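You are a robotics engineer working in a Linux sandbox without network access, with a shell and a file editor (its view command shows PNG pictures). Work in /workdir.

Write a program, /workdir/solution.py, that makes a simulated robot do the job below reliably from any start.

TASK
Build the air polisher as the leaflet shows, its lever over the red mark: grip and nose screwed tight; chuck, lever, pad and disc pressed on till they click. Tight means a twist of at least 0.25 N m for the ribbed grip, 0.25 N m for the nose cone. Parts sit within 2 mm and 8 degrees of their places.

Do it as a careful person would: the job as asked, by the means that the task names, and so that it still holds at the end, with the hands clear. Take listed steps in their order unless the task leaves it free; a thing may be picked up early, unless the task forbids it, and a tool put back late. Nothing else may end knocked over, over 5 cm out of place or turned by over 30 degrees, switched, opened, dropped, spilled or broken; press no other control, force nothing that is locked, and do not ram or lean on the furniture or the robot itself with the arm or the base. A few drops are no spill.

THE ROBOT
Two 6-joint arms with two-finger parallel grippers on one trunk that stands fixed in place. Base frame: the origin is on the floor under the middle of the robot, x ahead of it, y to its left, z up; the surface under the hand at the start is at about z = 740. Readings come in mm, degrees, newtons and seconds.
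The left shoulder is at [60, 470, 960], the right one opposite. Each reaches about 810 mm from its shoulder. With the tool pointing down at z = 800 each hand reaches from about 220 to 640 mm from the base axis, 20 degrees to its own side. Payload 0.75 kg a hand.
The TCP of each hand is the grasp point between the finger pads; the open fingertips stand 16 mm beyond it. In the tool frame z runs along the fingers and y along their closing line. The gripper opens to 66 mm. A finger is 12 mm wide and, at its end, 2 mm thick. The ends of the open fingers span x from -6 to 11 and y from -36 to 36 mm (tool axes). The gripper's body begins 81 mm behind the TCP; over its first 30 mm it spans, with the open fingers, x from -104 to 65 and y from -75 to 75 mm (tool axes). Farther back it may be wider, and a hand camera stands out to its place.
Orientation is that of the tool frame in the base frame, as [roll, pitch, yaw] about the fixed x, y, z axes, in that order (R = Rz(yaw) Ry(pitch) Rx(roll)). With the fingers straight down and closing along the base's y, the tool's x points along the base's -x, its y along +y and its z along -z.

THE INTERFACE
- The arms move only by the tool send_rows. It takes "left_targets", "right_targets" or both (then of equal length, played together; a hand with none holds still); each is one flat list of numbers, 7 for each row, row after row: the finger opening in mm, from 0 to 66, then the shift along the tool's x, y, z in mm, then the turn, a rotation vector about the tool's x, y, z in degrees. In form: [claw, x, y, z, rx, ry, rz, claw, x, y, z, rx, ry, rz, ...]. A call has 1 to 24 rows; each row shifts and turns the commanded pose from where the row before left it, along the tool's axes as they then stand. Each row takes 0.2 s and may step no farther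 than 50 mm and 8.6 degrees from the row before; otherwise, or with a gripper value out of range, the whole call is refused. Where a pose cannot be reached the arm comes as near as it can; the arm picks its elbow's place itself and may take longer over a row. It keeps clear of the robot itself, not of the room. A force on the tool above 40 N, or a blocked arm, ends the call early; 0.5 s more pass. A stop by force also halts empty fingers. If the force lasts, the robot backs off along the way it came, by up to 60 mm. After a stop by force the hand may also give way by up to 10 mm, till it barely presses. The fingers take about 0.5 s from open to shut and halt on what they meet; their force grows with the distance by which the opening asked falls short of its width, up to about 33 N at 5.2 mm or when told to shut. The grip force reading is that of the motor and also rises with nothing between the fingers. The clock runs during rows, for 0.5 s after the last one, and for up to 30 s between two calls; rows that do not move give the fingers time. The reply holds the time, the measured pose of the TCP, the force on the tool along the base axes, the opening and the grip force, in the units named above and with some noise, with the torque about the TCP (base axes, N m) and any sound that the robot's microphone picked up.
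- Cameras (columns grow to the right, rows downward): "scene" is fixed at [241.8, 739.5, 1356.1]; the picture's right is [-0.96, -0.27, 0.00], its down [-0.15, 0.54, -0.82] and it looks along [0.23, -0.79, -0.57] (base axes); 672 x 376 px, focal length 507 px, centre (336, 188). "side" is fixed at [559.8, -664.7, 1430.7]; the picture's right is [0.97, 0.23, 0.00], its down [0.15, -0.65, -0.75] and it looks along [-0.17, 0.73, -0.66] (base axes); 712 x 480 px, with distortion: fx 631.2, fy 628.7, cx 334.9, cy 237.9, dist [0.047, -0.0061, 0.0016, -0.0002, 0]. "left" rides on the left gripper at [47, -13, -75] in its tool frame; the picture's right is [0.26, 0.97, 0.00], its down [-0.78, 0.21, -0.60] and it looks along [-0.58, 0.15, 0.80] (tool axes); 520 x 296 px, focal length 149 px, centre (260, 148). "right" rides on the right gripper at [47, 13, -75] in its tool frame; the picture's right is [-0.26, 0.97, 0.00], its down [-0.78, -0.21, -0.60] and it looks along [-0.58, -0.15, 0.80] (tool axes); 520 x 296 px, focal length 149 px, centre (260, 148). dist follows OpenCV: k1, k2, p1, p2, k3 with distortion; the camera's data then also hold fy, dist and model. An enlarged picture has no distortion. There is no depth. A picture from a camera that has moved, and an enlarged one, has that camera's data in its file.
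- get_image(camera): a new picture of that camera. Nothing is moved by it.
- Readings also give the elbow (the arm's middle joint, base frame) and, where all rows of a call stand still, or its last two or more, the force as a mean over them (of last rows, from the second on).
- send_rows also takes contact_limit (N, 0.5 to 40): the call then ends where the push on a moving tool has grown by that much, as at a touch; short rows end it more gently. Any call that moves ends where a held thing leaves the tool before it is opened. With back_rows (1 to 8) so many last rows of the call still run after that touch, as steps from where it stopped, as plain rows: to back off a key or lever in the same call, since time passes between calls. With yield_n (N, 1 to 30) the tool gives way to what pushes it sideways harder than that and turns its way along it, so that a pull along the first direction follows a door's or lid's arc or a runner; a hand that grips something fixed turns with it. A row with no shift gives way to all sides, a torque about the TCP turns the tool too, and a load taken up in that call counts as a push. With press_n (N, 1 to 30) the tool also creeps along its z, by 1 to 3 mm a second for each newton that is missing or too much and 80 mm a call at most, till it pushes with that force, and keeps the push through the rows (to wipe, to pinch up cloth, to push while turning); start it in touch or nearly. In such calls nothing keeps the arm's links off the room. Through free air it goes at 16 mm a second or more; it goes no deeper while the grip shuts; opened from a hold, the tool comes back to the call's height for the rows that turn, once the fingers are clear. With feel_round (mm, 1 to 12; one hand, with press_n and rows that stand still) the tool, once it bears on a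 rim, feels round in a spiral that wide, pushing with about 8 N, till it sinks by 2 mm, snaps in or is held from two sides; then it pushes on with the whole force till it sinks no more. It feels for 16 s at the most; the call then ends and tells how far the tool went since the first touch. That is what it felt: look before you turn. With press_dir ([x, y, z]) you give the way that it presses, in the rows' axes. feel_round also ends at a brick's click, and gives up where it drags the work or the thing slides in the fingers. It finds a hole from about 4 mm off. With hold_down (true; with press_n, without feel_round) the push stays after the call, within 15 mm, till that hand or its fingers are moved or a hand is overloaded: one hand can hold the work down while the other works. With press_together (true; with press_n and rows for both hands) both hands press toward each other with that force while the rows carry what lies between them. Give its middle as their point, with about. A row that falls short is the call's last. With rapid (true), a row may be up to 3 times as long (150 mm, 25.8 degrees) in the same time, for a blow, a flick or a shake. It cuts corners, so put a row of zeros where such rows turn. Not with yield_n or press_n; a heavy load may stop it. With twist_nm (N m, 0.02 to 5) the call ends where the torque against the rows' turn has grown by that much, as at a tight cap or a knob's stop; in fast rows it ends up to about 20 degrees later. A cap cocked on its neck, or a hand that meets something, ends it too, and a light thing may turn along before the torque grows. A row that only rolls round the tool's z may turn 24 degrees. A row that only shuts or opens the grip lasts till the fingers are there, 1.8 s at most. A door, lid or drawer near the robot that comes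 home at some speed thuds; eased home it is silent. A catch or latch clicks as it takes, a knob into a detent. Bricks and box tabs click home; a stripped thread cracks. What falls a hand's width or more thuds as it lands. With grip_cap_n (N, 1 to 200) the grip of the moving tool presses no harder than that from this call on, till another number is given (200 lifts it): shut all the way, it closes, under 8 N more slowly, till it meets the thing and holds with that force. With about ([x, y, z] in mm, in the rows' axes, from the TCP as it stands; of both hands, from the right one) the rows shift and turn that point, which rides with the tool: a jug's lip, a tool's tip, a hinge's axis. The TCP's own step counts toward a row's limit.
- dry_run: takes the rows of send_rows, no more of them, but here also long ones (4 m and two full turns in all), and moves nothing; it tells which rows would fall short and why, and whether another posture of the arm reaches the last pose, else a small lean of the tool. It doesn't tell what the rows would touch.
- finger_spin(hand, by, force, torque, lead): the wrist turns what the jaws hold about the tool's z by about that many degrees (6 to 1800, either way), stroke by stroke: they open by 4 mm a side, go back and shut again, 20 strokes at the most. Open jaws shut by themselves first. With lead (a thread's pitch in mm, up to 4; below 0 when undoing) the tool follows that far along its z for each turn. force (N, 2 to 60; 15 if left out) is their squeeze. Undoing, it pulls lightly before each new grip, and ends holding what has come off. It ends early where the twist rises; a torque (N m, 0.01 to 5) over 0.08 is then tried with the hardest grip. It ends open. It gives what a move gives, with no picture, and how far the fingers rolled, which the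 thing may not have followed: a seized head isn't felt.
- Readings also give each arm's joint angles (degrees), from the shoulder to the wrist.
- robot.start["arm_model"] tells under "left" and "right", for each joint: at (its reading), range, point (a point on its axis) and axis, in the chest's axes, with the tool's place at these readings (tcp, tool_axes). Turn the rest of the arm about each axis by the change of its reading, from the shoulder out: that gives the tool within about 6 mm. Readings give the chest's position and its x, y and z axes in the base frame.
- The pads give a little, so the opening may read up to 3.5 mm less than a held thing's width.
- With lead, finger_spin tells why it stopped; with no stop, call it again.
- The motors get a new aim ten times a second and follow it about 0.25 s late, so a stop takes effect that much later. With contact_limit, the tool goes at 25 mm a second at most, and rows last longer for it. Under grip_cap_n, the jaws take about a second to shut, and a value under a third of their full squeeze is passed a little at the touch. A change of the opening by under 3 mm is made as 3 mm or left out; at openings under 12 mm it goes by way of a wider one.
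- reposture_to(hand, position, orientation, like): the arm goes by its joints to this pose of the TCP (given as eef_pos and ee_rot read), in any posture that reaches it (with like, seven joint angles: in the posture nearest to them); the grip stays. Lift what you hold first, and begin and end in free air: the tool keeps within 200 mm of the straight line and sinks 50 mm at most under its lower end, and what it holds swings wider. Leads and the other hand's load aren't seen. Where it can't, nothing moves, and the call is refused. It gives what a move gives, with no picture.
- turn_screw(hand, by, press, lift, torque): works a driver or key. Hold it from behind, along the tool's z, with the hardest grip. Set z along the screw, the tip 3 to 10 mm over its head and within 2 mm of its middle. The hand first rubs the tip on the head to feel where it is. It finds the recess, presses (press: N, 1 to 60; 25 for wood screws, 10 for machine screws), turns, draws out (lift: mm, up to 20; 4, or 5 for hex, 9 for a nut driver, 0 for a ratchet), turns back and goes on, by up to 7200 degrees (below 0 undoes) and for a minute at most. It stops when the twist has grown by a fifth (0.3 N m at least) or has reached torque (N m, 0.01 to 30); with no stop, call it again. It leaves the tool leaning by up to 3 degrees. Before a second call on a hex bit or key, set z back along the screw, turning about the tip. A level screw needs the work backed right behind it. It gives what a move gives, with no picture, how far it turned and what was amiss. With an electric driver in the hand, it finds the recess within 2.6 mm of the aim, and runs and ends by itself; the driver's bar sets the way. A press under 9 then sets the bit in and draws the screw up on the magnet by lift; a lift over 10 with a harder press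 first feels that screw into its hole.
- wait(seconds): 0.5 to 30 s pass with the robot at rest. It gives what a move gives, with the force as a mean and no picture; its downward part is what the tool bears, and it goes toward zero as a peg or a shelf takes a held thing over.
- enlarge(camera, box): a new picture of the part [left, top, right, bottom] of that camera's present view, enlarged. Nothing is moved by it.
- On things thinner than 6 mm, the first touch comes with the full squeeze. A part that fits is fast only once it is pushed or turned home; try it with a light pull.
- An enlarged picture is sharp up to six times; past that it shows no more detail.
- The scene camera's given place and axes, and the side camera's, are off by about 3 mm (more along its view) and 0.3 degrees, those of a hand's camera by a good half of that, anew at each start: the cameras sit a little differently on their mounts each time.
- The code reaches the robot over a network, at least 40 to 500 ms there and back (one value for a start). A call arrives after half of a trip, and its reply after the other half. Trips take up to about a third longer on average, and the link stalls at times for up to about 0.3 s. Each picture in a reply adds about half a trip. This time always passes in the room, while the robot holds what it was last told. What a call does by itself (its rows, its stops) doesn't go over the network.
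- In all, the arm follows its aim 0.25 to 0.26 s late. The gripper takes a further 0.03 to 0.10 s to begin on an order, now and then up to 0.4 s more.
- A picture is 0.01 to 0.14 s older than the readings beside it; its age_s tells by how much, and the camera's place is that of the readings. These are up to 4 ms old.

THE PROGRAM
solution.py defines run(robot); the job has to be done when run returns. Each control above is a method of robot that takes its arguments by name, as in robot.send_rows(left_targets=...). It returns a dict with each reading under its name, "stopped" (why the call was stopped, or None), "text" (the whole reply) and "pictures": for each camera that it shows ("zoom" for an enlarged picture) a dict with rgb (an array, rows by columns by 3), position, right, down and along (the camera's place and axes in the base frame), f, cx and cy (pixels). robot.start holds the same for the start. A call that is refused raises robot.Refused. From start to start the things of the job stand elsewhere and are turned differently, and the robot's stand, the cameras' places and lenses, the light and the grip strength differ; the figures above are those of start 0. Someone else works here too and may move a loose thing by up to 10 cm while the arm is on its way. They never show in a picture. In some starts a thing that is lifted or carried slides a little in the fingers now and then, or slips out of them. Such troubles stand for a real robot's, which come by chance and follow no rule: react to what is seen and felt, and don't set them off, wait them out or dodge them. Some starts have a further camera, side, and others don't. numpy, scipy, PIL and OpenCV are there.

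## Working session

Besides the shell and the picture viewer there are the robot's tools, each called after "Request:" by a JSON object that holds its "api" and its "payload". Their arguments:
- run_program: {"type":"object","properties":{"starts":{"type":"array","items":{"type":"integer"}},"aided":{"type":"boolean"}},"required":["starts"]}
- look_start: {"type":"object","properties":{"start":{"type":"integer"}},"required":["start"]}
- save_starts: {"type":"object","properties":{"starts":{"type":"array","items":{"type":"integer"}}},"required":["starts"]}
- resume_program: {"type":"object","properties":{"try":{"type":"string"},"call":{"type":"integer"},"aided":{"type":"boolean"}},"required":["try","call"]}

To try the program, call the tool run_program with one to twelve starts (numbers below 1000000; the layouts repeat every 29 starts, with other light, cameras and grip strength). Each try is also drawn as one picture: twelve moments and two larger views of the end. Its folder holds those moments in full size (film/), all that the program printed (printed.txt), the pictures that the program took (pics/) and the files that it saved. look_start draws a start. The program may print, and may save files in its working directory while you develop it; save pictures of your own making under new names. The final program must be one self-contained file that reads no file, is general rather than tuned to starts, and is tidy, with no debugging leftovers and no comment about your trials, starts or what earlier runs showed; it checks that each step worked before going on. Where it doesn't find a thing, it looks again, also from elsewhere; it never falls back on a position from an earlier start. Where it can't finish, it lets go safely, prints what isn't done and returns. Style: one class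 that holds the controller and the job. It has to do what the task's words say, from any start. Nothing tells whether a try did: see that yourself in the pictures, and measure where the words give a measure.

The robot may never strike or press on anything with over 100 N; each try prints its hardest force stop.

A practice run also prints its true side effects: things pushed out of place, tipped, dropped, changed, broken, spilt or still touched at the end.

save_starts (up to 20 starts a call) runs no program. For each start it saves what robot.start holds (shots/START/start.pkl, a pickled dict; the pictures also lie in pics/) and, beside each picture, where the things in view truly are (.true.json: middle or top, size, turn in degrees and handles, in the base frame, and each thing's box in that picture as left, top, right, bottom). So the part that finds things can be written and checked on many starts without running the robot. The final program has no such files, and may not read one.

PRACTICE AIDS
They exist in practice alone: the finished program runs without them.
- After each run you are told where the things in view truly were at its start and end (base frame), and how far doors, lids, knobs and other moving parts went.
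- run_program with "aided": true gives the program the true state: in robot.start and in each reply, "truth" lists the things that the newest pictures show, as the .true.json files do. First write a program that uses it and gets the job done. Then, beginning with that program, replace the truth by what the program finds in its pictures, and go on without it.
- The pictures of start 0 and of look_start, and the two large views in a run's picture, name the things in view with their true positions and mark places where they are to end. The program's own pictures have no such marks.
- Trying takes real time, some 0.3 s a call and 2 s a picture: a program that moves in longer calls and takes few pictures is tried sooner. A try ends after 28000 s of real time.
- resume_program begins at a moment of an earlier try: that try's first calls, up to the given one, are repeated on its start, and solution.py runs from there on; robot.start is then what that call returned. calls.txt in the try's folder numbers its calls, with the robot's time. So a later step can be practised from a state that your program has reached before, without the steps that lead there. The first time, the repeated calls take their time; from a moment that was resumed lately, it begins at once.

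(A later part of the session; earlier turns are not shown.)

```bash
cd /workdir; sed -n 1,420p src/g_robot.py
```

```text
# ---------------------------------------------------------------- controller and job

SIDES = {"left": 1, "right": -1}
SEEN = 0.25
FAINT = 0.16
AROUND = np.arange(0, 360, 6) * DEG
LEVEL = spread((40, 40, 0.3), (0.03, 0.03, 20))
PLAY = spread(0.5, 0.25)
BAND_TOP = np.array([0.13, 0.5, 0.5, 0.15, -0.15, 0.1]) * DEG
HALF_BAND = np.array([0.13, 0.83, 0.33, 0.12, 0.12, 0.15]) * DEG
LOAD_SHARE = np.array([0, 0.0125, 0, 0, 0, 0])
JITTER = np.array([0.05, 0.14, 0.22, 0.1, 0.2, 0.1]) * DEG
CREEP = np.array([0.06, 0.3, 0.25, 0.15, 0.2, 0.15]) * DEG
STIFFNESS = np.array([3.0, 4.5, 6.0, 3.0, 3.5, 3.0]) * 1000 / DEG
LEAST_BEND = 14 * DEG
TRIES = 14
TWIST = 0.42
PITCH = 1.5
DRAG_DRIFT = np.array([0.01, 0.15, 0.08, 0.05, 0.05, 0.02, 0.01, 0.08, 0.03, 0.01, 0.01, 0.01, 0, 0, 0]) * DEG


class Polisher:
    """Keeps track of arms and parts, steers the arms, and builds the polisher. A step that does not work raises RuntimeError."""

    def __init__(self, robot):
        self.robot, self.reply, self.chance = robot, robot.start, np.random.default_rng(0)
        self.cov, self.tracked, self.things = np.zeros((0, 0)), [], {}
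        self.clicked, self.tried, self.sightings = False, [], []
        self.arms = {hand: self.make_arm(hand) for hand in SIDES}

    # ------------------------------------------------------------ what is known, and how well

    def make_arm(self, hand):
        start = self.robot.start
        chain, read = chain_of(start, hand), read_pose(start, hand)
        mount = inverse(read) @ picture_pose(start["pictures"][hand])
        base = frame("base", np.eye(4))
        tool = frame("tool", read, base)
        arm = SimpleNamespace(
            hand=hand, side=SIDES[hand], chain=chain, base=base, tool=tool, camera=frame("camera", mount, tool), mount=mount,
            lens={key: start["pictures"][hand][key] for key in ("f", "cx", "cy")}, size=start["pictures"][hand]["rgb"].shape[1::-1],
            fingers=[frame("finger", np.eye(4), tool, finger_body(side)) for side in (-1, 1)],
            palm=frame("palm", np.eye(4), tool, HAND), shoulder=chain.points[1],
            angles=chain.angles, offsets=np.zeros(6), play=np.eye(4), slot=None, width=OPEN, claw=OPEN, aim=read,
            held=None, hold=None)
        self.forget_lags(arm)
        self.doubt(arm, np.eye(6) * (2 * DEG) ** 2)
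        self.doubt(base, spread(2.0, 0.1, pose(arm.shoulder)))
        self.doubt(tool, PLAY)
        self.doubt(arm.camera, spread(1.8, 0.2))
        self.tracked += [base, arm.camera]
        self.note(arm, read, start)
        return arm

    def doubt(self, thing, cov):
        """Replaces what is known about how far a thing may be off."""
        if thing.slot is None:
            thing.slot = slice(len(self.cov), len(self.cov) + 6)
            self.cov = np.pad(self.cov, (0, 6))
        self.cov[thing.slot] = self.cov[:, thing.slot] = 0
        self.cov[thing.slot, thing.slot] = cov

    def loosen(self, thing, cov):
        self.cov[thing.slot, thing.slot] += cov

    def add(self, name, kind, local, parent, cov):
        thing = self.things[name] = frame(name, local, parent, SHAPES[kind])
        thing.kind = kind
        self.tracked.append(thing)
        self.doubt(thing, cov)
        return thing

    def hand_over(self, thing, parent, cov, place=None):
        """Makes a thing part of another from now on."""
        place = world(thing) if place is None else place
        thing.parent, thing.local = parent, place if parent is None else inverse(world(parent)) @ place
        self.doubt(thing, cov)

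    def note(self, arm, read, reply=None):
        """Takes in a reading. The play between reading and truth is forgotten as the joints move."""
        rough = arm.angles if reply is None else np.array(reply[arm.hand + "_joint angles"])[JOINTS] * DEG
        angles = backward(arm.chain, read, rough)[0]
        keep, slot = np.exp(-np.abs(angles - arm.angles).sum() / (40 * DEG)), arm.tool.slot
        self.cov[slot] *= keep
        self.cov[:, slot] *= keep
        self.cov[slot, slot] += (1 - keep ** 2) * PLAY
        arm.angles, arm.play = angles, step_of(keep * twist_between(np.eye(4), arm.play))
        arm.tool.local = forward(arm.chain, angles + arm.offsets)[0] @ arm.play
        if reply is not None:
            arm.width = reply[arm.hand + "_grip_width"]
            for finger, side in zip(arm.fingers, (-1, 1)):
                finger.local = pose((0, side * arm.width / 2, 0))

    def linkage(self, free):
        """How the free frames' twists follow from all unknowns."""
        link = np.zeros((len(free), 6, len(self.cov)))
        for rows, thing in zip(link, free):
            rows[:, thing.slot] = np.eye(6)
            for arm in self.arms.values():
                if thing is arm.tool:
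                    rows[:, arm.slot] = forward(arm.chain, arm.angles + arm.offsets)[1]
        return link.reshape(-1, len(self.cov))

    def absorb(self, free, priors, link, posterior):
        """Passes the outcome of a fit on to all unknowns."""
        prior = link @ self.cov @ link.T
        gain = np.linalg.solve(prior, link @ self.cov).T
        change = gain @ np.concatenate([twist_between(first, thing.local) for first, thing in zip(priors, free)])
        self.cov -= gain @ (prior - posterior) @ gain.T
        self.cov = (self.cov + self.cov.T) / 2
        for thing in self.tracked:
            if not among(thing, free):
                nudge([thing], change[thing.slot])
        for arm in self.arms.values():
            arm.offsets = arm.offsets + change[arm.slot]
            rigid = forward(arm.chain, arm.angles + arm.offsets)[0]
            if not among(arm.tool, free):
                arm.tool.local = rigid @ arm.play @ step_of(change[arm.tool.slot])
            arm.play = inverse(rigid) @ arm.tool.local

    def memory(self):
        return (self.cov.copy(), [(thing, thing.parent, thing.local) for thing in self.tracked],
                [(arm, arm.offsets, arm.play, arm.tool.local) for arm in self.arms.values()])

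    def recall(self, memory):
        self.cov = memory[0].copy()
        for thing, parent, local in memory[1]:
            thing.parent, thing.local = parent, local
        for arm, offsets, play, local in memory[2]:
            arm.offsets, arm.play, arm.tool.local = offsets, play, local

    def known(self, but=None):
        return [thing for thing in self.things.values() if thing is not but and not thing.lost]

    def standing_on(self, base, but=None):
        return [thing for thing in self.things.values() if among(base, lineage(thing)) and thing is not but]

    def stack(self, but=None):
        return self.standing_on(self.things["fixture"], but)

    def floor_at(self, points):
        """The height of the table, or of the board or the fixture's plate that lies there."""
        heights = TABLE
        for name, half, top in (("left board", (105, 100), 0), ("right board", (105, 100), 0), ("fixture", (44, 50), 8)):
            place = world(self.things[name])
            heights = np.maximum(heights, (place[2, 3] + top) * (abs(carry(inverse(place), points)[..., :2]) < half).all(axis=-1))
        return heights

    # ------------------------------------------------------------ looking

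    def call(self, control, **arguments):
        try:
            reply = getattr(self.robot, control)(**arguments)
        except self.robot.Refused as refusal:
            raise RuntimeError(f"{control} was refused: {refusal}") from refusal
        heard = " ".join(line for line in reply["text"].split("\n") if line.startswith("heard"))
        self.clicked = (self.clicked or "snap" in heard or "click" in heard) and "pop" not in heard
        return reply

    def look(self, arm, point, span):
        """A view from a hand's camera, enlarged till it is about span mm high around a point."""
        local = carry(inverse(world(arm.camera)), point)
        depth, size = max(local[2], 20), np.array(arm.size, float)
        half = size / 2 / np.clip(size[1] * depth ** 2 / (arm.lens["f"] * span * np.hypot(depth, local[1])), 1.05, 6)
        centre = np.clip(local[:2] / depth * arm.lens["f"] + (arm.lens["cx"], arm.lens["cy"]), half, size - half)
        box = np.clip(np.concatenate([centre - half, centre + half]), 0, np.tile(size, 2))
        picture = self.call("enlarge", camera=arm.hand, box=box.round(2).tolist())["pictures"]["zoom"]
        self.note(arm, picture_pose(picture) @ inverse(arm.mount))
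        return view_of(picture, arm.camera)

    def both_look(self, arm, point, span):
        return [self.look(eye, point, span) for eye in (arm, self.other(arm))]

    def hands_in(self, view):
        return [each for arm in self.arms.values() for each in arm.fingers + [arm.palm] * (view.camera is not arm.camera)]

    def covers(self, view):
        return self.hands_in(view) + self.known()

    def fit(self, view, things, seek=True, covers=None, begin=None):
        """Fits things to a view and gives how well they agree with it; where they are not seen, nothing is changed.

        With begin, the fit sets out from that pose of the first thing, however far it is from what was known.
        """
        covers = self.covers(view) if covers is None else covers
        samples = visible_edges(view, things, covers)
        if count_of(samples) < 12:
            return 0.0
        free = []
        for each in lineage(view.camera) + [each for sample in samples for each in lineage(sample.thing)]:
            if each.slot is not None and not among(each, free):
                free.append(each)
        link, priors = self.linkage(free), [thing.local for thing in free]
        prior = link @ self.cov @ link.T
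        if begin is not None:
            things[0].local = begin
        if seek:
            search(samples, free, prior)
        else:
            refine(samples, free, priors, prior, (4, 3, 2, 1.5))
        samples = visible_edges(view, [sample.thing for sample in samples], covers)
        posterior = refine(samples, free, priors, prior, (1.5, 1, 1))
        score = agreement(samples).mean() if count_of(samples) >= 12 else 0.0
        if score >= SEEN:
            self.absorb(free, priors, link, posterior)
        else:
            for thing, first in zip(free, priors):
                thing.local = first
        return score

    def weigh(self, views, things, seek=True, handicap=0.0):
        """Fits things to the views in turn. Gives the best and the least view's agreement, that of all edges, and what is then known."""
        score = max([self.fit(view, things, seek) for view in views])
        each = [agreement(visible_edges(view, things, self.covers(view))) for view in views]
        edges = np.concatenate(each)
        return SimpleNamespace(score=score, mean=edges.sum() / (len(edges) + 1), evidence=(edges - 0.15 - handicap).sum(),
                               least=min((seen.sum() + 3) / (len(seen) + 10) for seen in each), count=len(edges),
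                               memory=self.memory())

    def adopt(self, outcomes):
        best = max(outcomes, key=lambda outcome: (outcome.score >= SEEN, outcome.least > FAINT, outcome.evidence))
        self.recall(best.memory)
        return best

    def refit(self, views, things, loose, wide, good):
        """Fits things to views, in either order; where they agree less than well, tries whether a frame is off by far more."""
        before, outcomes = self.memory(), []
        for widen in (0, 1):
            for order in [views, views[::-1]][:len(views)]:
                self.recall(before)
                self.loosen(loose, wide * widen)
                outcomes.append(self.weigh(order, things, handicap=0.04 * widen))
            if max(outcome.mean for outcome in outcomes) >= good:
                break
        return self.adopt(outcomes).score

    def pick_guess(self, views, root, guesses, cov, seek=False):
        """Fits a thing, with all that stands on it, from the guessed pose that the views bear out best."""
        before, outcomes = self.memory(), []
        for guess in guesses:
            self.recall(before)
            self.hand_over(root, root.parent, cov, guess)
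            outcomes.append(self.weigh(views, self.standing_on(root), seek))
        return self.adopt(outcomes)

    def locate(self, view, root, centre, radius, yaws=AROUND):
        """Looks for a thing, with all that stands on it, anywhere within a radius."""
        before = self.memory()
        guesses = scan([view], root, self.standing_on(root), centre, radius, yaws)
        found = self.pick_guess([view], root, guesses, LEVEL).score >= SEEN
        if not found:
            self.recall(before)
        return found

    def find(self, arm, root, span, radius, yaws=AROUND):
        """Locates a thing from where the hand is, else from other sides. Gives the view, and what was known before it."""
        centre = world(root)[:3, 3]
        for swerve in (None, 0, 30, -30):
            if swerve is not None:
                self.watch(arm, centre + UP * 150, 150, swerve * DEG)
            view, before = self.look(arm, centre - (radius / 5, 0, 0), span), self.memory()
            if self.locate(view, root, centre, radius, yaws):
                return view, before
        raise RuntimeError(f"the {root.name} is not to be seen")

    def calibrate(self, arm):
        """Finds how the camera sits on its mount, from the fingers in its picture."""
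        edges = [frame("finger", np.eye(4), finger, finger_edges(side)) for finger, side in zip(arm.fingers, (-1, 1))]
        self.fit(self.look(arm, carry(world(arm.tool), (-12, 0, -5)), 90), edges, covers=[])

    def survey(self):
        """Finds the two boards and the fixture between them, and how the arms stand to each other."""
        self.things, (left, right) = {}, self.arms.values()
        for arm in (left, right):
            self.park(arm)
            self.calibrate(arm)
            board = self.add(arm.hand + " board", "board", pose((450, arm.side * 190, TABLE + BOARD_TOP)), None, LEVEL)
            for name, (kind, x, y, z, yaw) in BOARDS[arm.hand].items():
                self.add(name, kind, pose((x, y, z), yaw=yaw * DEG), board, spread((0.6, 0.6, 0.15), (0.2, 0.2, 1)))
            self.find(arm, board, 400, 150)
        centre = np.mean([self.things[hand + " board"].local[:3, 3] for hand in SIDES], axis=0) + (30, 0, -BOARD_TOP)
        fixture = self.add("fixture", "fixture", pose(centre), None, LEVEL)
        for arm in (left, right):
            self.watch(arm, centre + UP * 90, 150)
        view, _ = self.find(left, fixture, 260, 120)
        ends = [redness(view, carry(world(fixture), (x, 0, 8))) for x in (-37, 37)]
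        if ends[1] > ends[0]:
            self.pick_guess([view], fixture, [world(fixture) @ pose(yaw=np.pi)], LEVEL)
        view, before = self.find(right, fixture, 220, 70, yaw_of(world(fixture)) + np.arange(-16, 17, 4) * DEG)
        seen = inverse(world(view.camera)) @ world(fixture)
        self.recall(before)
        if self.fit(view, [fixture], seek=False, begin=world(view.camera) @ seen) < SEEN:
            raise RuntimeError("the two hands do not agree on where the fixture is")
        for view in self.both_look(left, world(fixture)[:3, 3], 200):
            self.fit(view, self.known())
        return True

    # ------------------------------------------------------------ moving

    def take_reply(self, reply):
        self.reply = reply
        for arm in self.arms.values():
            self.note(arm, read_pose(reply, arm.hand), reply)
        return reply

    def send(self, arm, aims, **options):
        """Plays commanded poses, one a row; the rows are rounded as the robot rounds them."""
        rows = []
        for aim in aims:
            twist = twist_between(arm.aim, aim)
            pieces = int(max(np.linalg.norm(twist[:3]) / 48, np.linalg.norm(twist[3:]) / (8.4 * DEG))) + 1
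            for left in range(pieces, 0, -1):
                twist = twist_between(arm.aim, between(arm.aim, aim, 1 / left))
                shift, angle = twist[:3].round(1), (twist[3:] / DEG).round(2)
                arm.aim = arm.aim @ pose(shift, turn(angle * DEG))
                rows.append([float(arm.claw), *shift.tolist(), *angle.tolist()])
        for first in range(0, len(rows), 24):
            self.take_reply(self.call("send_rows", **{arm.hand + "_targets": sum(rows[first:first + 24], [])}, **options))
            if self.reply["stopped"]:
                for each in self.arms.values():
                    each.aim = read_pose(self.reply, each.hand)
                raise RuntimeError(self.reply["stopped"])
            if "out of reach" in self.reply["text"]:
                self.restate(arm)
                raise RuntimeError(f"the {arm.hand} arm cannot go that way")
        return self.reply

    def restate(self, arm):
        """Commands the present pose outright, since rows that fall short leave the command unknown."""
        arm.aim = self.aim_at(arm, arm.angles, 0)
        angles = Rotation.from_matrix(arm.aim[:3, :3]).as_euler("xyz", degrees=True)
        self.take_reply(self.call("reposture_to", hand=arm.hand, position=arm.aim[:3, 3].tolist(), orientation=angles.tolist(),
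                                  like=self.reply[arm.hand + "_joint angles"]))

    def angles_for(self, arm, target, near=None):
        """The joint readings at which the tool truly has a pose."""
        near = arm.angles if near is None else near
        angles, miss = backward(arm.chain, inverse(arm.base.local) @ target @ inverse(arm.play), near + arm.offsets)
        return angles - arm.offsets, miss

    def lag_model(self, arm, angles, ways):
        """By how much each joint trails its command, as a usual value and as rows that weigh arm.drag.

        Friction holds a joint within a band; one that moves is at the band's edge (way 1 or -1).
        arm.drag holds how middle and half width of the bands differ from the usual, and the small
        turn by which the motors' aim falls short of the command.
        """
        half = HALF_BAND + LOAD_SHARE * angles
        short = np.linalg.inv(forward(arm.chain, angles)[1])[:, 3:]
        return BAND_TOP + (ways - 1) * half, np.hstack([np.eye(6), np.eye(6) * ways, short])

    def lags(self, arm, angles, ways):
        usual, rows = self.lag_model(arm, angles, ways)
        return usual + rows @ arm.drag

    def aim_at(self, arm, angles, ways):
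        return forward(arm.chain, angles + self.lags(arm, angles, ways))[0]

    def forget_lags(self, arm):
        arm.drag, arm.drag_cov = np.zeros(15), np.diag((3 * DRAG_DRIFT) ** 2)

    def forget_turn(self, arm):
        arm.drag[12:] = arm.drag_cov[12:] = arm.drag_cov[:, 12:] = 0
        arm.drag_cov[12:, 12:] = np.eye(3) * (0.22 * DEG) ** 2

    def learn_lags(self, arm, before, ways):
        """Kalman update of the friction bands after a move through free air."""
        lag, moved = backward(arm.chain, arm.aim, arm.angles)[0] - arm.angles, arm.angles - before
        low, high = self.lags(arm, arm.angles, -1), self.lags(arm, arm.angles, 1)
        ways = np.where(lag > high, 1, np.where(lag < low, -1, np.where(moved * ways > CREEP, ways, 0)))
        usual, rows = self.lag_model(arm, arm.angles, ways)
        noise = np.diag((JITTER + (ways == 0) * HALF_BAND * (3, 10, 3, 0.6, 0.6, 0.6)) ** 2)
        arm.drag_cov += np.diag(DRAG_DRIFT ** 2) * (0.02 + min(1, np.abs(moved).max()))
        gain = arm.drag_cov @ rows.T @ np.linalg.inv(rows @ arm.drag_cov @ rows.T + noise)
        arm.drag += gain @ (lag - usual - rows @ arm.drag)
        arm.drag_cov -= gain @ rows @ arm.drag_cov
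        arm.drag_cov = (arm.drag_cov + arm.drag_cov.T) / 2
        arm.drag[6:12] = np.maximum(arm.drag[6:12], -0.7 * HALF_BAND)

    def follow(self, arm, path, slack=12.0, free=True, **options):
        """Moves through joint angles, one set a row; each command leads by its joint's friction, built up by slack mm a row."""
        before, ways, aims = arm.angles, np.zeros(6), []
        self.forget_turn(arm)
        for angles, ahead in zip([before, *path], path):
            ways = np.where(np.abs(ahead - angles) * len(path) > 0.05 * DEG, np.sign(ahead - angles), ways)
            aims = aims or ramp(arm.aim, self.aim_at(arm, before, ways), slack)
            aims.append(self.aim_at(arm, ahead, ways))
        self.send(arm, aims, **options)
        if free:
            self.learn_lags(arm, before, ways)

    def trace(self, arm, poses, **options):
        path = [arm.angles]
        for place in poses:
            angles, miss = self.angles_for(arm, place, path[-1])
            if miss > 3 or angles[4] < min(LEAST_BEND - 5 * DEG, arm.angles[4] - DEG):
                raise RuntimeError(f"a place is out of the {arm.hand} arm's reach")
            path.append(angles)
        self.follow(arm, path[1:], **options)

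    def glide(self, arm, target, pace=25.0, **options):
        """Moves the tool straight to a true pose, easing in and out; pace is in mm a row."""
        start = world(arm.tool)
        twist = twist_between(start, target)
        count = int(1.5 * max(np.linalg.norm(twist[:3]) / pace, np.linalg.norm(twist[3:]) / (6 * DEG))) + 2
        self.trace(arm, [between(start, target, share) for share in eased(count)], **options)

    def slope(self, arm, point):
        """How a point of the tool moves for a turn of each joint."""
        jacobian = forward(arm.chain, arm.angles + arm.offsets)[1]
        return world(arm.tool)[:3, :3] @ (jacobian[:3] + np.cross(jacobian[3:].T, point).T)

    def slant(self, arm, point):
        """The line along which the shoulder, whose friction is least sure, lifts a point by 1 mm."""
        line = self.slope(arm, point)[:, 1]
        return line / line[2]

    def steer(self, arm, point, goal, pace=2.0, free=True, **options):
        """Takes a point of the tool a short way to a goal by shifts alone, since every turn shakes the wrist.
```

```bash
cd /workdir; sed -n 420,860p src/g_robot.py
```

```text
        Each row is the shift that does best on a sample of the friction bands that are thought possible.
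        """
        before, slope = arm.angles, self.slope(arm, point)
        weights = np.eye(3) + np.outer(UP, UP * 0.35 - self.slant(arm, point))
        lead = np.linalg.inv(forward(arm.chain, before)[1])[:, :3] @ arm.aim[:3, :3].T
        lag = backward(arm.chain, arm.aim, before)[0] - before
        drags = arm.drag + self.chance.standard_normal((32, 15)) @ np.linalg.cholesky(arm.drag_cov + 1e-10 * np.eye(15)).T
        low, high = (usual + drags @ rows.T for usual, rows in (self.lag_model(arm, before, way) for way in (-1, 1)))
        low, high = np.minimum(low, lag), np.maximum(high, lag)
        gap, moved, shift, aims = goal - carry(world(arm.tool), point), np.zeros((32, 6)), np.zeros(3), []
        count = int(np.linalg.norm(gap) / pace) + 1
        for row in range(count):
            last, rough = shift, self.chance.normal(0, 0.25, (32, 3)) @ lead.T
            for width, stretch in ((2 + pace, 0), (1.5, 9), (1.5, 0), (0.5, 0), (0.2, 0)):
                trials = self.chance.normal(0, width, (200, 3)) + self.chance.normal(0, stretch, (200, 1)) * unit(slope[:, 1])
                shifts = shift + trials * (np.arange(200) > 0)[:, None]
                commands = (lag + shifts @ lead.T)[:, None] + rough
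                outcomes = np.clip(moved, commands - high, commands - low)
                misses = (outcomes @ slope.T - gap * (row + 1) / count) @ weights
                misses[..., 2] *= 1 + 0.7 * (misses[..., 2] < 0)
                best = np.argmin((misses ** 2).sum(axis=2).mean(axis=1) + 0.002 * ((shifts - last) ** 2).sum(axis=1))
                shift = shifts[best]
            moved = outcomes[best]
            aims.append(shifted(arm.aim, shift))
        self.send(arm, aims, **options)
        if free:
            self.learn_lags(arm, before, np.sign(arm.angles - before))

    def settle(self, arm, point, goal, tolerance, depth=1.0, tries=8, free=True):
        """Steers till a point of the tool is near its goal, sideways and in depth. Gives the gap that is left."""
        aim = goal
        for attempt in range(tries + 1):
            gap = goal - carry(world(arm.tool), point)
            side = np.linalg.norm(gap - gap[2] * self.slant(arm, point))
            good = side < tolerance * (1 + attempt / 8) and abs(gap[2]) < depth * (1 + attempt / 16)
            if free and attempt >= 2 and np.linalg.norm(gap + aim - goal) > 9:
                raise RuntimeError(f"something holds the {arm.hand} hand back")
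            if good or attempt == tries:
                return np.linalg.norm(gap)
            aim = goal + 5 * self.slant(arm, point) * (gap[2] > depth and attempt < tries - 2)
            self.steer(arm, point, aim, free=free)

    def lower(self, arm, point, goal, near=0.7):
        """Steers a point of the tool down to a goal in short stages. Gives up where something bears it."""
        owed = 0.0
        while owed < 6:
            height = carry(world(arm.tool), point)[2] - goal[2]
            if height < near:
                return True
            wanted = min(height + 0.5, 9 - owed)
            self.steer(arm, point, goal + UP * (height - wanted), free=False)
            made = height - carry(world(arm.tool), point)[2] + goal[2]
            owed = max(0.0, owed * (0.4 if made > 1.5 else 1) + wanted - made)
        return False

    def grip(self, arm, claw, squeeze=None):
        arm.claw = claw
        self.send(arm, [arm.aim], grip_cap_n=squeeze or 200)

    def rest(self, arm):
        """Sets the command so that no joint pushes or creeps."""
        self.forget_turn(arm)
        self.send(arm, ramp(arm.aim, self.aim_at(arm, arm.angles, 0), 5.0))

    def other(self, arm):
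        return self.arms["left" if arm.hand == "right" else "right"]

    def bearing(self, arm, point):
        return np.arctan2(*(point - arm.shoulder)[1::-1])

    def posture(self, arm, place):
        """The joint readings for a pose, with the wrist bent its usual way; None where it is out of reach."""
        wrist = carry(place, WRIST) - arm.shoulder
        if np.linalg.norm(wrist) > REACH + 0.5:
            return None
        angles, miss = self.angles_for(arm, place, np.array([-np.arctan2(wrist[1], wrist[0]), 25 * DEG, 95 * DEG, 0, 40 * DEG, 0]))
        if wrap(angles[4]) < 0:
            angles, miss = self.angles_for(arm, place, angles * (1, 1, 1, 1, -1, 1) + (0, 0, 0, np.pi, 0, np.pi))
        angles[3:] = wrap(angles[3:])
        low, high = arm.chain.limits.T
        usual = angles[4] > LEAST_BEND and abs(angles[3]) < 115 * DEG
        return angles if miss < 0.5 and usual and (low + 3 * DEG < angles).all() and (angles < high - 3 * DEG).all() else None

    def strain(self, arm, place):
        """How awkward a pose is for an arm; infinite where it is out of reach."""
        angles = self.posture(arm, place)
        if angles is None:
            return np.inf
        limits = np.exp(1 - np.abs(angles - arm.chain.limits.T).min() / (4 * DEG))
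        return (np.exp((np.linalg.norm(carry(place, WRIST) - arm.shoulder) - 585) / 10) + (0.25 / np.sin(angles[4])) ** 2
                + (angles[3] / (60 * DEG)) ** 2 + (angles[5] / (90 * DEG)) ** 2 + 4 * limits)

    def ceiling(self, start, end, radius):
        """The height of the tallest thing that stands near the way between two poses."""
        held = [arm.held for arm in self.arms.values()]
        return max([TABLE + 40] + [top_of(thing) for thing in self.known() if not among(thing, held)
                                   and distance_to(middle(thing)[:2], start[:2, 3], end[:2, 3]) < radius])

    def underside(self, arm, place):
        """The lowest height of a hand and its load at a pose."""
        load = [] if arm.held is None else [carry(arm.held.local, arm.held.form.skin)]
        return carry(place, np.concatenate([hand_points(arm.width), *load]))[:, 2].min()

    def raised(self, arm, place, height):
        """A pose lifted till hand and load are over a height, and drawn in as far as the arm's reach asks."""
        place = shifted(place, UP * max(0, height - self.underside(arm, place)))
        wrist = carry(place, WRIST) - arm.shoulder
        beyond = np.hypot(*wrist[:2]) - np.sqrt(max(REACH ** 2 - wrist[2] ** 2, 0))
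        return shifted(place, -max(0, beyond) * unit(wrist * (1, 1, 0)))

    def sweep(self, arm, target, height):
        """Moves to a far pose joint by joint, with hand and load over a height."""
        first, last = arm.angles, self.posture(arm, target)
        if last is None:
            raise RuntimeError(f"a place is out of the {arm.hand} arm's reach")
        span = max(np.linalg.norm(target[:3, 3] - world(arm.tool)[:3, 3]) / 30, np.abs(last - first).max() / (6 * DEG))
        poses = [arm.base.local @ forward(arm.chain, first + share * (last - first) + arm.offsets)[0] @ arm.play
                 for share in eased(int(1.5 * span) + 2)]
        self.trace(arm, [self.raised(arm, place, height) for place in poses])

    def travel(self, arm, target, height=0.0):
        """Moves to a pose over everything that stands on the table, and over a given height."""
        start = world(arm.tool)
        height = max(height, self.ceiling(start, target, 130) + 18)
        if self.underside(arm, start) < height - 3:
            self.glide(arm, self.raised(arm, start, height))
        self.sweep(arm, self.raised(arm, target, height), height - 4)
        if self.underside(arm, target) < height:
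            self.glide(arm, self.raised(arm, target, 0))

    def stand_by(self, arm, target):
        arm.claw = OPEN
        if difference(world(arm.tool), target, 14, 8) > 1:
            self.travel(arm, target)

    def park(self, arm, beyond=0.0):
        """Takes a free hand back to its own side, and well beyond a given y."""
        out = np.clip(arm.side * beyond, 0, 300)
        self.stand_by(arm, pose((300 + out / 4, arm.side * (210 + out), 980), leaning(-arm.side * 10 * DEG, 25 * DEG)))

    def watch(self, arm, point, back=135, swerve=0.0):
        """Sets a free hand where its camera sees a point."""
        azimuth = self.bearing(arm, point) + swerve
        for lean in (28, 14, 0, -14):
            target = self.raised(arm, pose(point - back * heading(azimuth) + UP * 75, leaning(azimuth, lean * DEG)), TABLE + 118)
            target = self.raised(arm, target, self.ceiling(target, target, 110) + 12)
            if self.posture(arm, target) is not None:
                break
        self.stand_by(arm, target)

    def watch_beside(self, arm, point, back, azimuth):
        """The same, well off the azimuth from which the other hand works."""
        apart = arm.side * (azimuth - self.bearing(arm, point))
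        self.watch(arm, point, back, -arm.side * np.clip(85 * DEG - apart, 0, 35 * DEG))

    def draw_back(self, arm):
        """Opens the jaws a little, takes them up and back from what was between them, and opens them wide."""
        self.grip(arm, min(OPEN, max(arm.claw, arm.width + 16 * (arm.claw == 0))))
        self.glide(arm, self.raised(arm, shifted(world(arm.tool), UP * 28 - 22 * heading(azimuth_of(world(arm.tool)))), 0), pace=8)
        self.grip(arm, OPEN)

    # ------------------------------------------------------------ finding a part that has strayed

    def echo(self, views, part):
        """How well the views bear a part out when it is slid on by its length, as print and long edges would."""
        place, scores = part.local, []
        for way in (-1, 1):
            part.local = place @ pose(UP * way * size_of(part.form))
            edges = np.concatenate([agreement(visible_edges(view, [part], self.covers(view))) for view in views])
            scores.append(edges.sum() / (len(edges) + 10))
        part.local = place
        return max(scores)

    def suspects(self, arm, part, spot, lift):
        """Poses in which a part may be lying near a spot, lift mm over the floor, by the edges that nothing else accounts for."""
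        views, found, picked = self.both_look(arm, spot, 260), [], []
        for hand in SIDES:
            self.loosen(self.things[hand + " board"], spread((2, 2, 0), (0, 0, 1)))
        for view in views:
            self.refit([view], self.known(), view.camera.parent, spread(4, 1), 0.3)
        for view in views:
            blank_out(view, self.known(), [each for each in self.covers(view) if not each.name.endswith("board")], spot[2])
        before = self.memory()
        for rest in resting_poses(part.form, STEPS[part.name].flat, part.kind in EVEN):
            for guess in scan(views, part, [part], spot, 125, AROUND, 5, shifted(rest, UP * lift), self.floor_at):
                part.local = guess
                self.doubt(part, level_spread(part, 3, 7))
                outcome = self.weigh(views, [part], seek=False)
                merit = outcome.mean * min(1, outcome.count / 80) - self.echo(views, part)
                found.append((merit - np.linalg.norm(middle(part) - spot) / 2000, part.local))
                self.recall(before)
        for _, guess in sorted(found, key=lambda pair: -pair[0]):
            if sum(np.linalg.norm(carry(guess - each, middle_of(part.form))) < 25 for each in picked) < 3:
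                picked.append(guess)
        return picked[:7]

    def inspect(self, arm, part, guesses):
        """Fits a lost part to close views of both hands, from guesses that lie near each other."""
        centres = [carry(guess, middle_of(part.form)) for guess in guesses]
        views = self.both_look(arm, np.mean(centres, axis=0), 45 + size_of(part.form) + np.ptp(centres, axis=0).max())
        for view in views:
            blank_out(view, self.known(), self.hands_in(view), TABLE)
        part.local, before, outcomes = guesses[0], self.memory(), []
        for order, shift, angle in ((1, (4, 4, 1), (2, 2, 7)), (1, 4, (9, 9, 7)), (-1, 7, 14), (1, 7, 14)):
            self.recall(before)
            outcomes.append(self.pick_guess(views[::order], part, guesses, level_spread(part, shift, angle), seek=True))
            outcomes[-1].evidence -= 0.05 * outcomes[-1].count * max(0, self.sinking(part) - 1.5)
            if len(outcomes) > 1:
                guesses = [world(part)]
                if max(outcome.score for outcome in outcomes) < SEEN:
                    break
        outcome = self.adopt(outcomes)
        if outcome.least > FAINT and (STEPS[part.name].keyed or part.kind == "rotor"):
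            outcome = self.see_spin(views, part, spread(1.5, (3, 3, 10)))
        echo = max(0, self.echo(views, part) - 0.1)
        outcome.mean, outcome.evidence = outcome.mean - echo, outcome.evidence - echo * outcome.count
        return outcome

    def see_spin(self, views, part, cov):
        """Fits a part from all the turns about its axis that look much alike."""
        angles = (0, np.pi)[:1 + (part.kind == "lever")] if STEPS[part.name].flat else AROUND[::3]
        return self.pick_guess(views, part, [world(part) @ pose(yaw=angle) for angle in angles], cov)

    def seek(self, part):
        """Finds a part that has been moved or has fallen: from several sides, farther out, and last by faint signs.

        A place where it has been seen twice already, without being got hold of, is passed over.
        """
        last, self.sightings = world(part), self.sightings or [middle(part)]
        latest, first = (place * (1, 1, 0) + UP * (TABLE + 8) for place in (middle(part), self.sightings[0]))
        falls = [shifted(last, -UP * drop) for drop in np.arange(0, skin_of(part)[:, 2].min() - TABLE + 5, 8)][::-1]
        ring = [first + 150 * heading(angle) for angle in AROUND[::10] + self.chance.uniform(0, np.pi)]
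        spots = [latest, first, first, *sorted(ring, key=lambda spot: np.linalg.norm(spot - (480, 0, TABLE))), latest, first, first]
        self.hand_over(part, None, LEVEL)
        for index, (spot, (swerve, lift)) in enumerate(zip(spots, cycle([(0, 0), (30, BOARD_TOP), (-30, 8)]))):
            arm = self.arms["left" if spot[1] > 0 else "right"]
            self.park(self.other(arm))
            self.watch(arm, spot + UP * 100, self.chance.uniform(80, 120), swerve * DEG)
            self.watch(self.other(arm), spot + UP * 100, self.chance.uniform(200, 240))
            groups = [[guess] for guess in self.suspects(arm, part, spot, lift * (index % 9 < 3))]
            before, outcomes = self.memory(), []
            for guesses in groups + [falls[k:k + 5] for k in range(0, len(falls) * (index % 9 < 3), 5)]:
                outcome = self.inspect(arm, part, guesses)
                missed = sum(np.linalg.norm(middle(part) - place) < 12 for place in self.sightings[1:])
                if outcome.mean > SEEN + 0.08 * (index < 9) and outcome.least > FAINT and outcome.count > 60 and missed < 2:
                    outcomes.append(outcome)
                self.recall(before)
            if outcomes:
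                self.adopt(outcomes)
                self.sightings.append(middle(part))
                part.lost, part.strayed = False, True
                return self.park(self.other(arm))
        part.local, self.sightings = last, self.sightings[:1]
        raise RuntimeError(f"the {part.name} is not to be seen")

    def follow_board(self, arm, part):
        """Makes sure of the board that a missing part should stand on. Tells whether the part has moved with it."""
        board = lineage(part)[-1]
        if board.kind != "board":
            return False
        self.watch(arm, world(board)[:3, 3] + UP * 130, 110)
        view = self.look(arm, world(board)[:3, 3], 320)
        if self.refit([view], self.standing_on(board, part), board, spread((5, 5, 0), (0, 0, 3)), 0.3) < SEEN:
            self.locate(view, board, world(board)[:3, 3], 120)
        return self.see_part(arm, part, 130)

    # ------------------------------------------------------------ taking a part

    def seat_of(self, plan):
        return world(self.things[plan.base]) @ plan.seat

    def upright(self, hold, grasp):
        """How a held part is to be turned when it is put in."""
        seat = self.seat_of(hold)
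        if not hold.keyed:
            return pose(yaw=self.bearing(hold.arm, seat[:3, 3]) - azimuth_of(grasp))
        return pose(yaw=yaw_of(seat) + np.pi * (hold.name.startswith("vane") and grasp[0, 2] < 0))

    def seat_strain(self, hold, grasp=None):
        grasp = hold.grasp if grasp is None else grasp
        return self.strain(hold.arm, shifted(self.upright(hold, grasp), self.seat_of(hold)[:3, 3]) @ grasp)

    def sinking(self, part):
        """How far a part seems to lie under the floor."""
        return max(0, self.floor_at(skin_of(part)).min() - skin_of(part)[:, 2].min())

    def off_floor(self, holds, part):
        """Those holds that come at a part from above, each made so shallow that the fingertips spare the floor."""
        place, error = world(part), min(4, self.sinking(part)) * (part.parent is None)
        for hold in holds:
            axes, point = place[:3, :3] @ hold.grasp[:3, :3], carry(place, hold.held_at)
            if axes[2, 2] > -0.63 or abs(axes[2, 1]) > 0.55:
                continue
            floor = max(self.floor_at(point + axes[:, 1] * side * (hold.opening / 2 + 4)) for side in (-1, 0, 1)) - error
            tips = point[2] + ((CORNERS - hold.spot) @ axes[2]).min() - abs(axes[2, 1]) * hold.opening / 2
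            spot = hold.spot - axes[2] * (1, 0, 1) * max(0, floor + np.clip(point[2] - floor - 3.2, -0.7, 1.5) - tips)
            turned = np.hypot(*(axes[:2, 1] - heading(self.bearing(hold.arm, point) + np.pi / 2)[:2]))
            across = min(0, hold.arm.side * point[1]) / 70
            cost = hold.cost + across ** 2 + (axes[2, 1] / 0.15) ** 2 + turned ** 2 / 2
            if spot[2] < 14.6 and abs(spot[0] - 3.2) < 4:
                yield hold_of(hold, hold.grasp[:3, :3], cost=cost + max(0, spot[2] - 12.5), spot=spot)

    def meeting(self, hold, grasp):
        """How the other hand can take a part from a spare hold, with the place where they meet; None if it cannot."""
        giver, taker = hold.arm, self.other(hold.arm)
        hand = carry(grasp, np.unique(np.concatenate([hand_points(hold.width), hand_points(hold.opening)]), axis=0))
        hand = hand[np.linalg.norm(hand[:, :2], axis=1) < 170]
        places = [pose((330 + 25 * hold.troubles, giver.side * y, 1030), yaw=yaw) for y, yaw in product((-30, 50), AROUND[::2])]
        places = [(place, max(self.strain(giver, place @ grasp @ pose(UP * -back)) for back in (0, 90))) for place in places
                  if giver.side * (place @ grasp)[1, 2] < 0.3]
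        takes = [take for take in usual_holds(STEPS[hold.name], taker) if take.room == ROOMS[0] and take.grasp[2, 2] > -0.87]
        takes = [(take, cost + np.exp(2 - gap / 2)) for take in takes
                 if (shut := hand_gap(carry(inverse(take.grasp), hand), take.width)) > 1 and (cost := self.seat_strain(take)) < 20
                 and (gap := min(shut, clearance(take.grasp, take.opening, hand))) > 1]
        pairs = [SimpleNamespace(**{**vars(take), "place": place, "cost": take.cost + first + second + (turned / 0.7) ** 2})
                 for (place, first), (take, second) in product(places, takes)
                 if abs(turned := wrap(azimuth_of(place @ take.grasp) - self.bearing(taker, place[:3, 3]))) < 70 * DEG]
        return cheapest(pairs, lambda pair: self.strain(taker, pair.place @ pair.grasp))

    def obstacles(self, part):
        """Points of what stands around a part."""
        points, centre = np.concatenate([skin_of(thing) for thing in self.known(part)]), middle(part)
        near = (np.linalg.norm(points[:, :2] - centre[:2], axis=1) < 200) & (points[:, 2] > self.floor_at(centre) + 2)
        return np.vstack([points[near & (not among(part, self.stack()))], centre - (300, 0, 100)])

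    def risk(self, arm, tool, opening, points):
        """What speaks against bringing a hand down to a pose: strain, things in its way, and having failed there before."""
        cost = self.strain(arm, tool)
        if cost == np.inf or self.posture(arm, self.raised(arm, shifted(tool, UP * 90), 0)) is None:
            return np.inf
        gap = clearance(tool, opening, points)
        cost += sum(10 * np.exp(-difference(tried, tool, 15, 25) ** 2) for tried in self.tried)
        return cost + np.exp(2 - gap / 2) if gap > -2 else np.inf

    def choose_hold(self, plan):
        """The arm and the hold that suit both ends of a part's way best; else one from which to pass it on, or to move it."""
        part = self.things[plan.name]
        place, points = world(part), self.obstacles(part)

        def risk(hold):
            return self.risk(hold.arm, place @ hold.grasp, hold.opening, points)

        holds = [hold for arm in self.arms.values() for hold in self.off_floor(usual_holds(plan, arm), part)]
        best = cheapest(holds, lambda hold: cost + 2 * self.seat_strain(hold) if (cost := risk(hold)) < np.inf else cost)
        if best is not None and best.cost <= 40:
            return best
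        holds = [hold for arm in self.arms.values()
                 for hold in self.off_floor(spare_holds(plan, arm, place) + lengthwise_holds(plan, arm, part.form), part)
                 if hand_gap(carry(inverse(hold.grasp), part.form.skin), hold.width + 6) > 1]
        ranked = sorted(((cost, hold) for hold in holds if (cost := hold.cost + risk(hold)) < np.inf), key=lambda pair: pair[0])
        for cost, hold in ranked[:30]:
            if (best is None or cost < best.cost - 20) and self.meeting(hold, hold.grasp):
                return hold
        return best or next((hold for _, hold in ranked), None)

    def drag(self, part):
        """Slides a part that the jaws cannot get round toward open room, with the shut fingertips on top of it."""
        points, skin, centre = self.obstacles(part), skin_of(part), middle(part)
        heights = skin[:, 2] - np.linalg.norm((skin - centre)[:, :2], axis=1) / 5
        top, gaps = skin[heights > heights.max() - 0.8].mean(axis=0), cKDTree(points[:, :2]).query

        def room(moved):
            return min(20, gaps(moved[:, :2])[0].min()) - 40 * np.mean(self.floor_at(moved) > self.floor_at(centre))

        way = max(map(heading, AROUND[::2]),
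                  key=lambda way: room(skin + way * 12) + room(skin + way * 35) + 3 * way @ unit((400, 0, top[2]) - top))
        turns = [leaning(azimuth * DEG, lean * DEG) for azimuth, lean in product(range(-110, 111, 10), range(10, 61, 10))]
        places = [(arm, pose(top - axes @ HEEL, axes)) for arm in self.arms.values() for axes in turns]
        cost, arm, place = min(((self.risk(arm, place, 0, points), arm, place) for arm, place in places), key=lambda each: each[0])
        if cost == np.inf or part.parent is not None:
            raise RuntimeError(f"the {part.name} is out of reach")
        self.tried.append(place)
        self.park(self.other(arm), centre[1])
        self.grip(arm, 0.0)
        self.travel(arm, self.raised(arm, place, top[2] + 20))
        self.see_part(arm, part, 100)
        self.settle(arm, HEEL, top + middle(part) - centre - 1.5 * way + UP, 0.6, 1.0)
        self.send(arm, ramp(arm.aim, shifted(arm.aim, way * 45), 3.0, hold=7), press_n=1.5, press_dir=(-arm.aim[2, :3]).tolist())
        self.send(arm, ramp(arm.aim, shifted(arm.aim, UP * 25), 8.0))
        self.restate(arm)
        self.hand_over(part, None, LEVEL, shifted(world(part), way * 30))
        part.lost, self.sightings = True, []
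        self.grip(arm, OPEN)

    def see_part(self, arm, part, span):
        """Looks at a part that stands by itself, with what is around it."""
        view = self.look(arm, middle(part), span)
        if part.parent is not None:
            self.fit(view, self.standing_on(lineage(part)[-1], part))
        return self.refit([view], [part], part, level_spread(part, (4, 4, 0.5), (1, 1, 5)), 0.3) >= SEEN

    def reach_for(self, plan):
        """Brings an open hand over a part, and follows the part if it has been moved."""
        part = self.things[plan.name]
        part.lost = part.lost or part.parent is None
        for _ in range(4):
            if part.lost:
                self.seek(part)
            hold, known = self.choose_hold(plan), world(part)
            if hold is None:
                self.drag(part)
                continue
            arm, other = hold.arm, self.other(hold.arm)
            if hold.passing or arm.side * known[1, 3] < 70 or np.linalg.norm((world(other.tool) - known)[:2, 3]) < 120:
                self.park(other, known[1, 3])
            arm.claw = OPEN
            self.tried.append(known @ hold.grasp)
            self.travel(arm, self.raised(arm, known @ hold.grasp, top_of(part) + 24))
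            if not among(part, self.stack()):
                self.loosen(lineage(part)[-1], level_spread(lineage(part)[-1], (1, 1, 0), (0, 0, 0.5)))
            self.loosen(part, level_spread(part, (1.5, 1.5, 0), (0.3, 0.3, 2)))
            part.lost = not (self.see_part(arm, part, 150) or self.follow_board(arm, part))
            if not part.lost and np.linalg.norm((world(arm.tool) - world(part) @ hold.grasp)[:2, 3]) < 20:
                return hold
        raise RuntimeError(f"the {plan.name} is not where it was seen")

    def grips(self, hold):
        soft = hold.squeeze and hold.width > 20
        return max(0.7, hold.width - (10 if soft else 5)) < hold.arm.width < hold.width + 2

    def close_on(self, hold):
        """Takes a part in the jaws."""
        arm, part = hold.arm, self.things[hold.name]
        arm.claw, narrow = hold.opening, hold.room < ROOMS[0]
        self.glide(arm, self.raised(arm, shifted(world(part) @ hold.grasp, UP * (9 + 12 * narrow)), 0))
        if not self.see_part(arm, part, 40 + size_of(part.form) * 0.8):
            raise RuntimeError(f"the {hold.name} is not where it was seen")
        if narrow:
            self.settle(arm, hold.spot, carry(world(part), hold.held_at) + UP * 14, 1.0, 2.0)
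        self.settle(arm, hold.spot, carry(world(part), hold.held_at) + UP * 3, 1.0, 2.0)
        if self.settle(arm, hold.spot, carry(world(part), hold.held_at), 0.5, 0.9, tries=4 if hold.passing else 8) > 4:
            raise RuntimeError(f"the jaws do not get round the {hold.name}")
        self.grip(arm, 0.0, hold.squeeze)
        if not self.grips(hold):
            raise RuntimeError(f"the {hold.name} is not well in the jaws")

    def take_up(self, hold):
        """Makes the part in the jaws ride with the hand."""
        arm, part = hold.arm, self.things[hold.name]
        local = inverse(world(arm.tool)) @ world(part)
```

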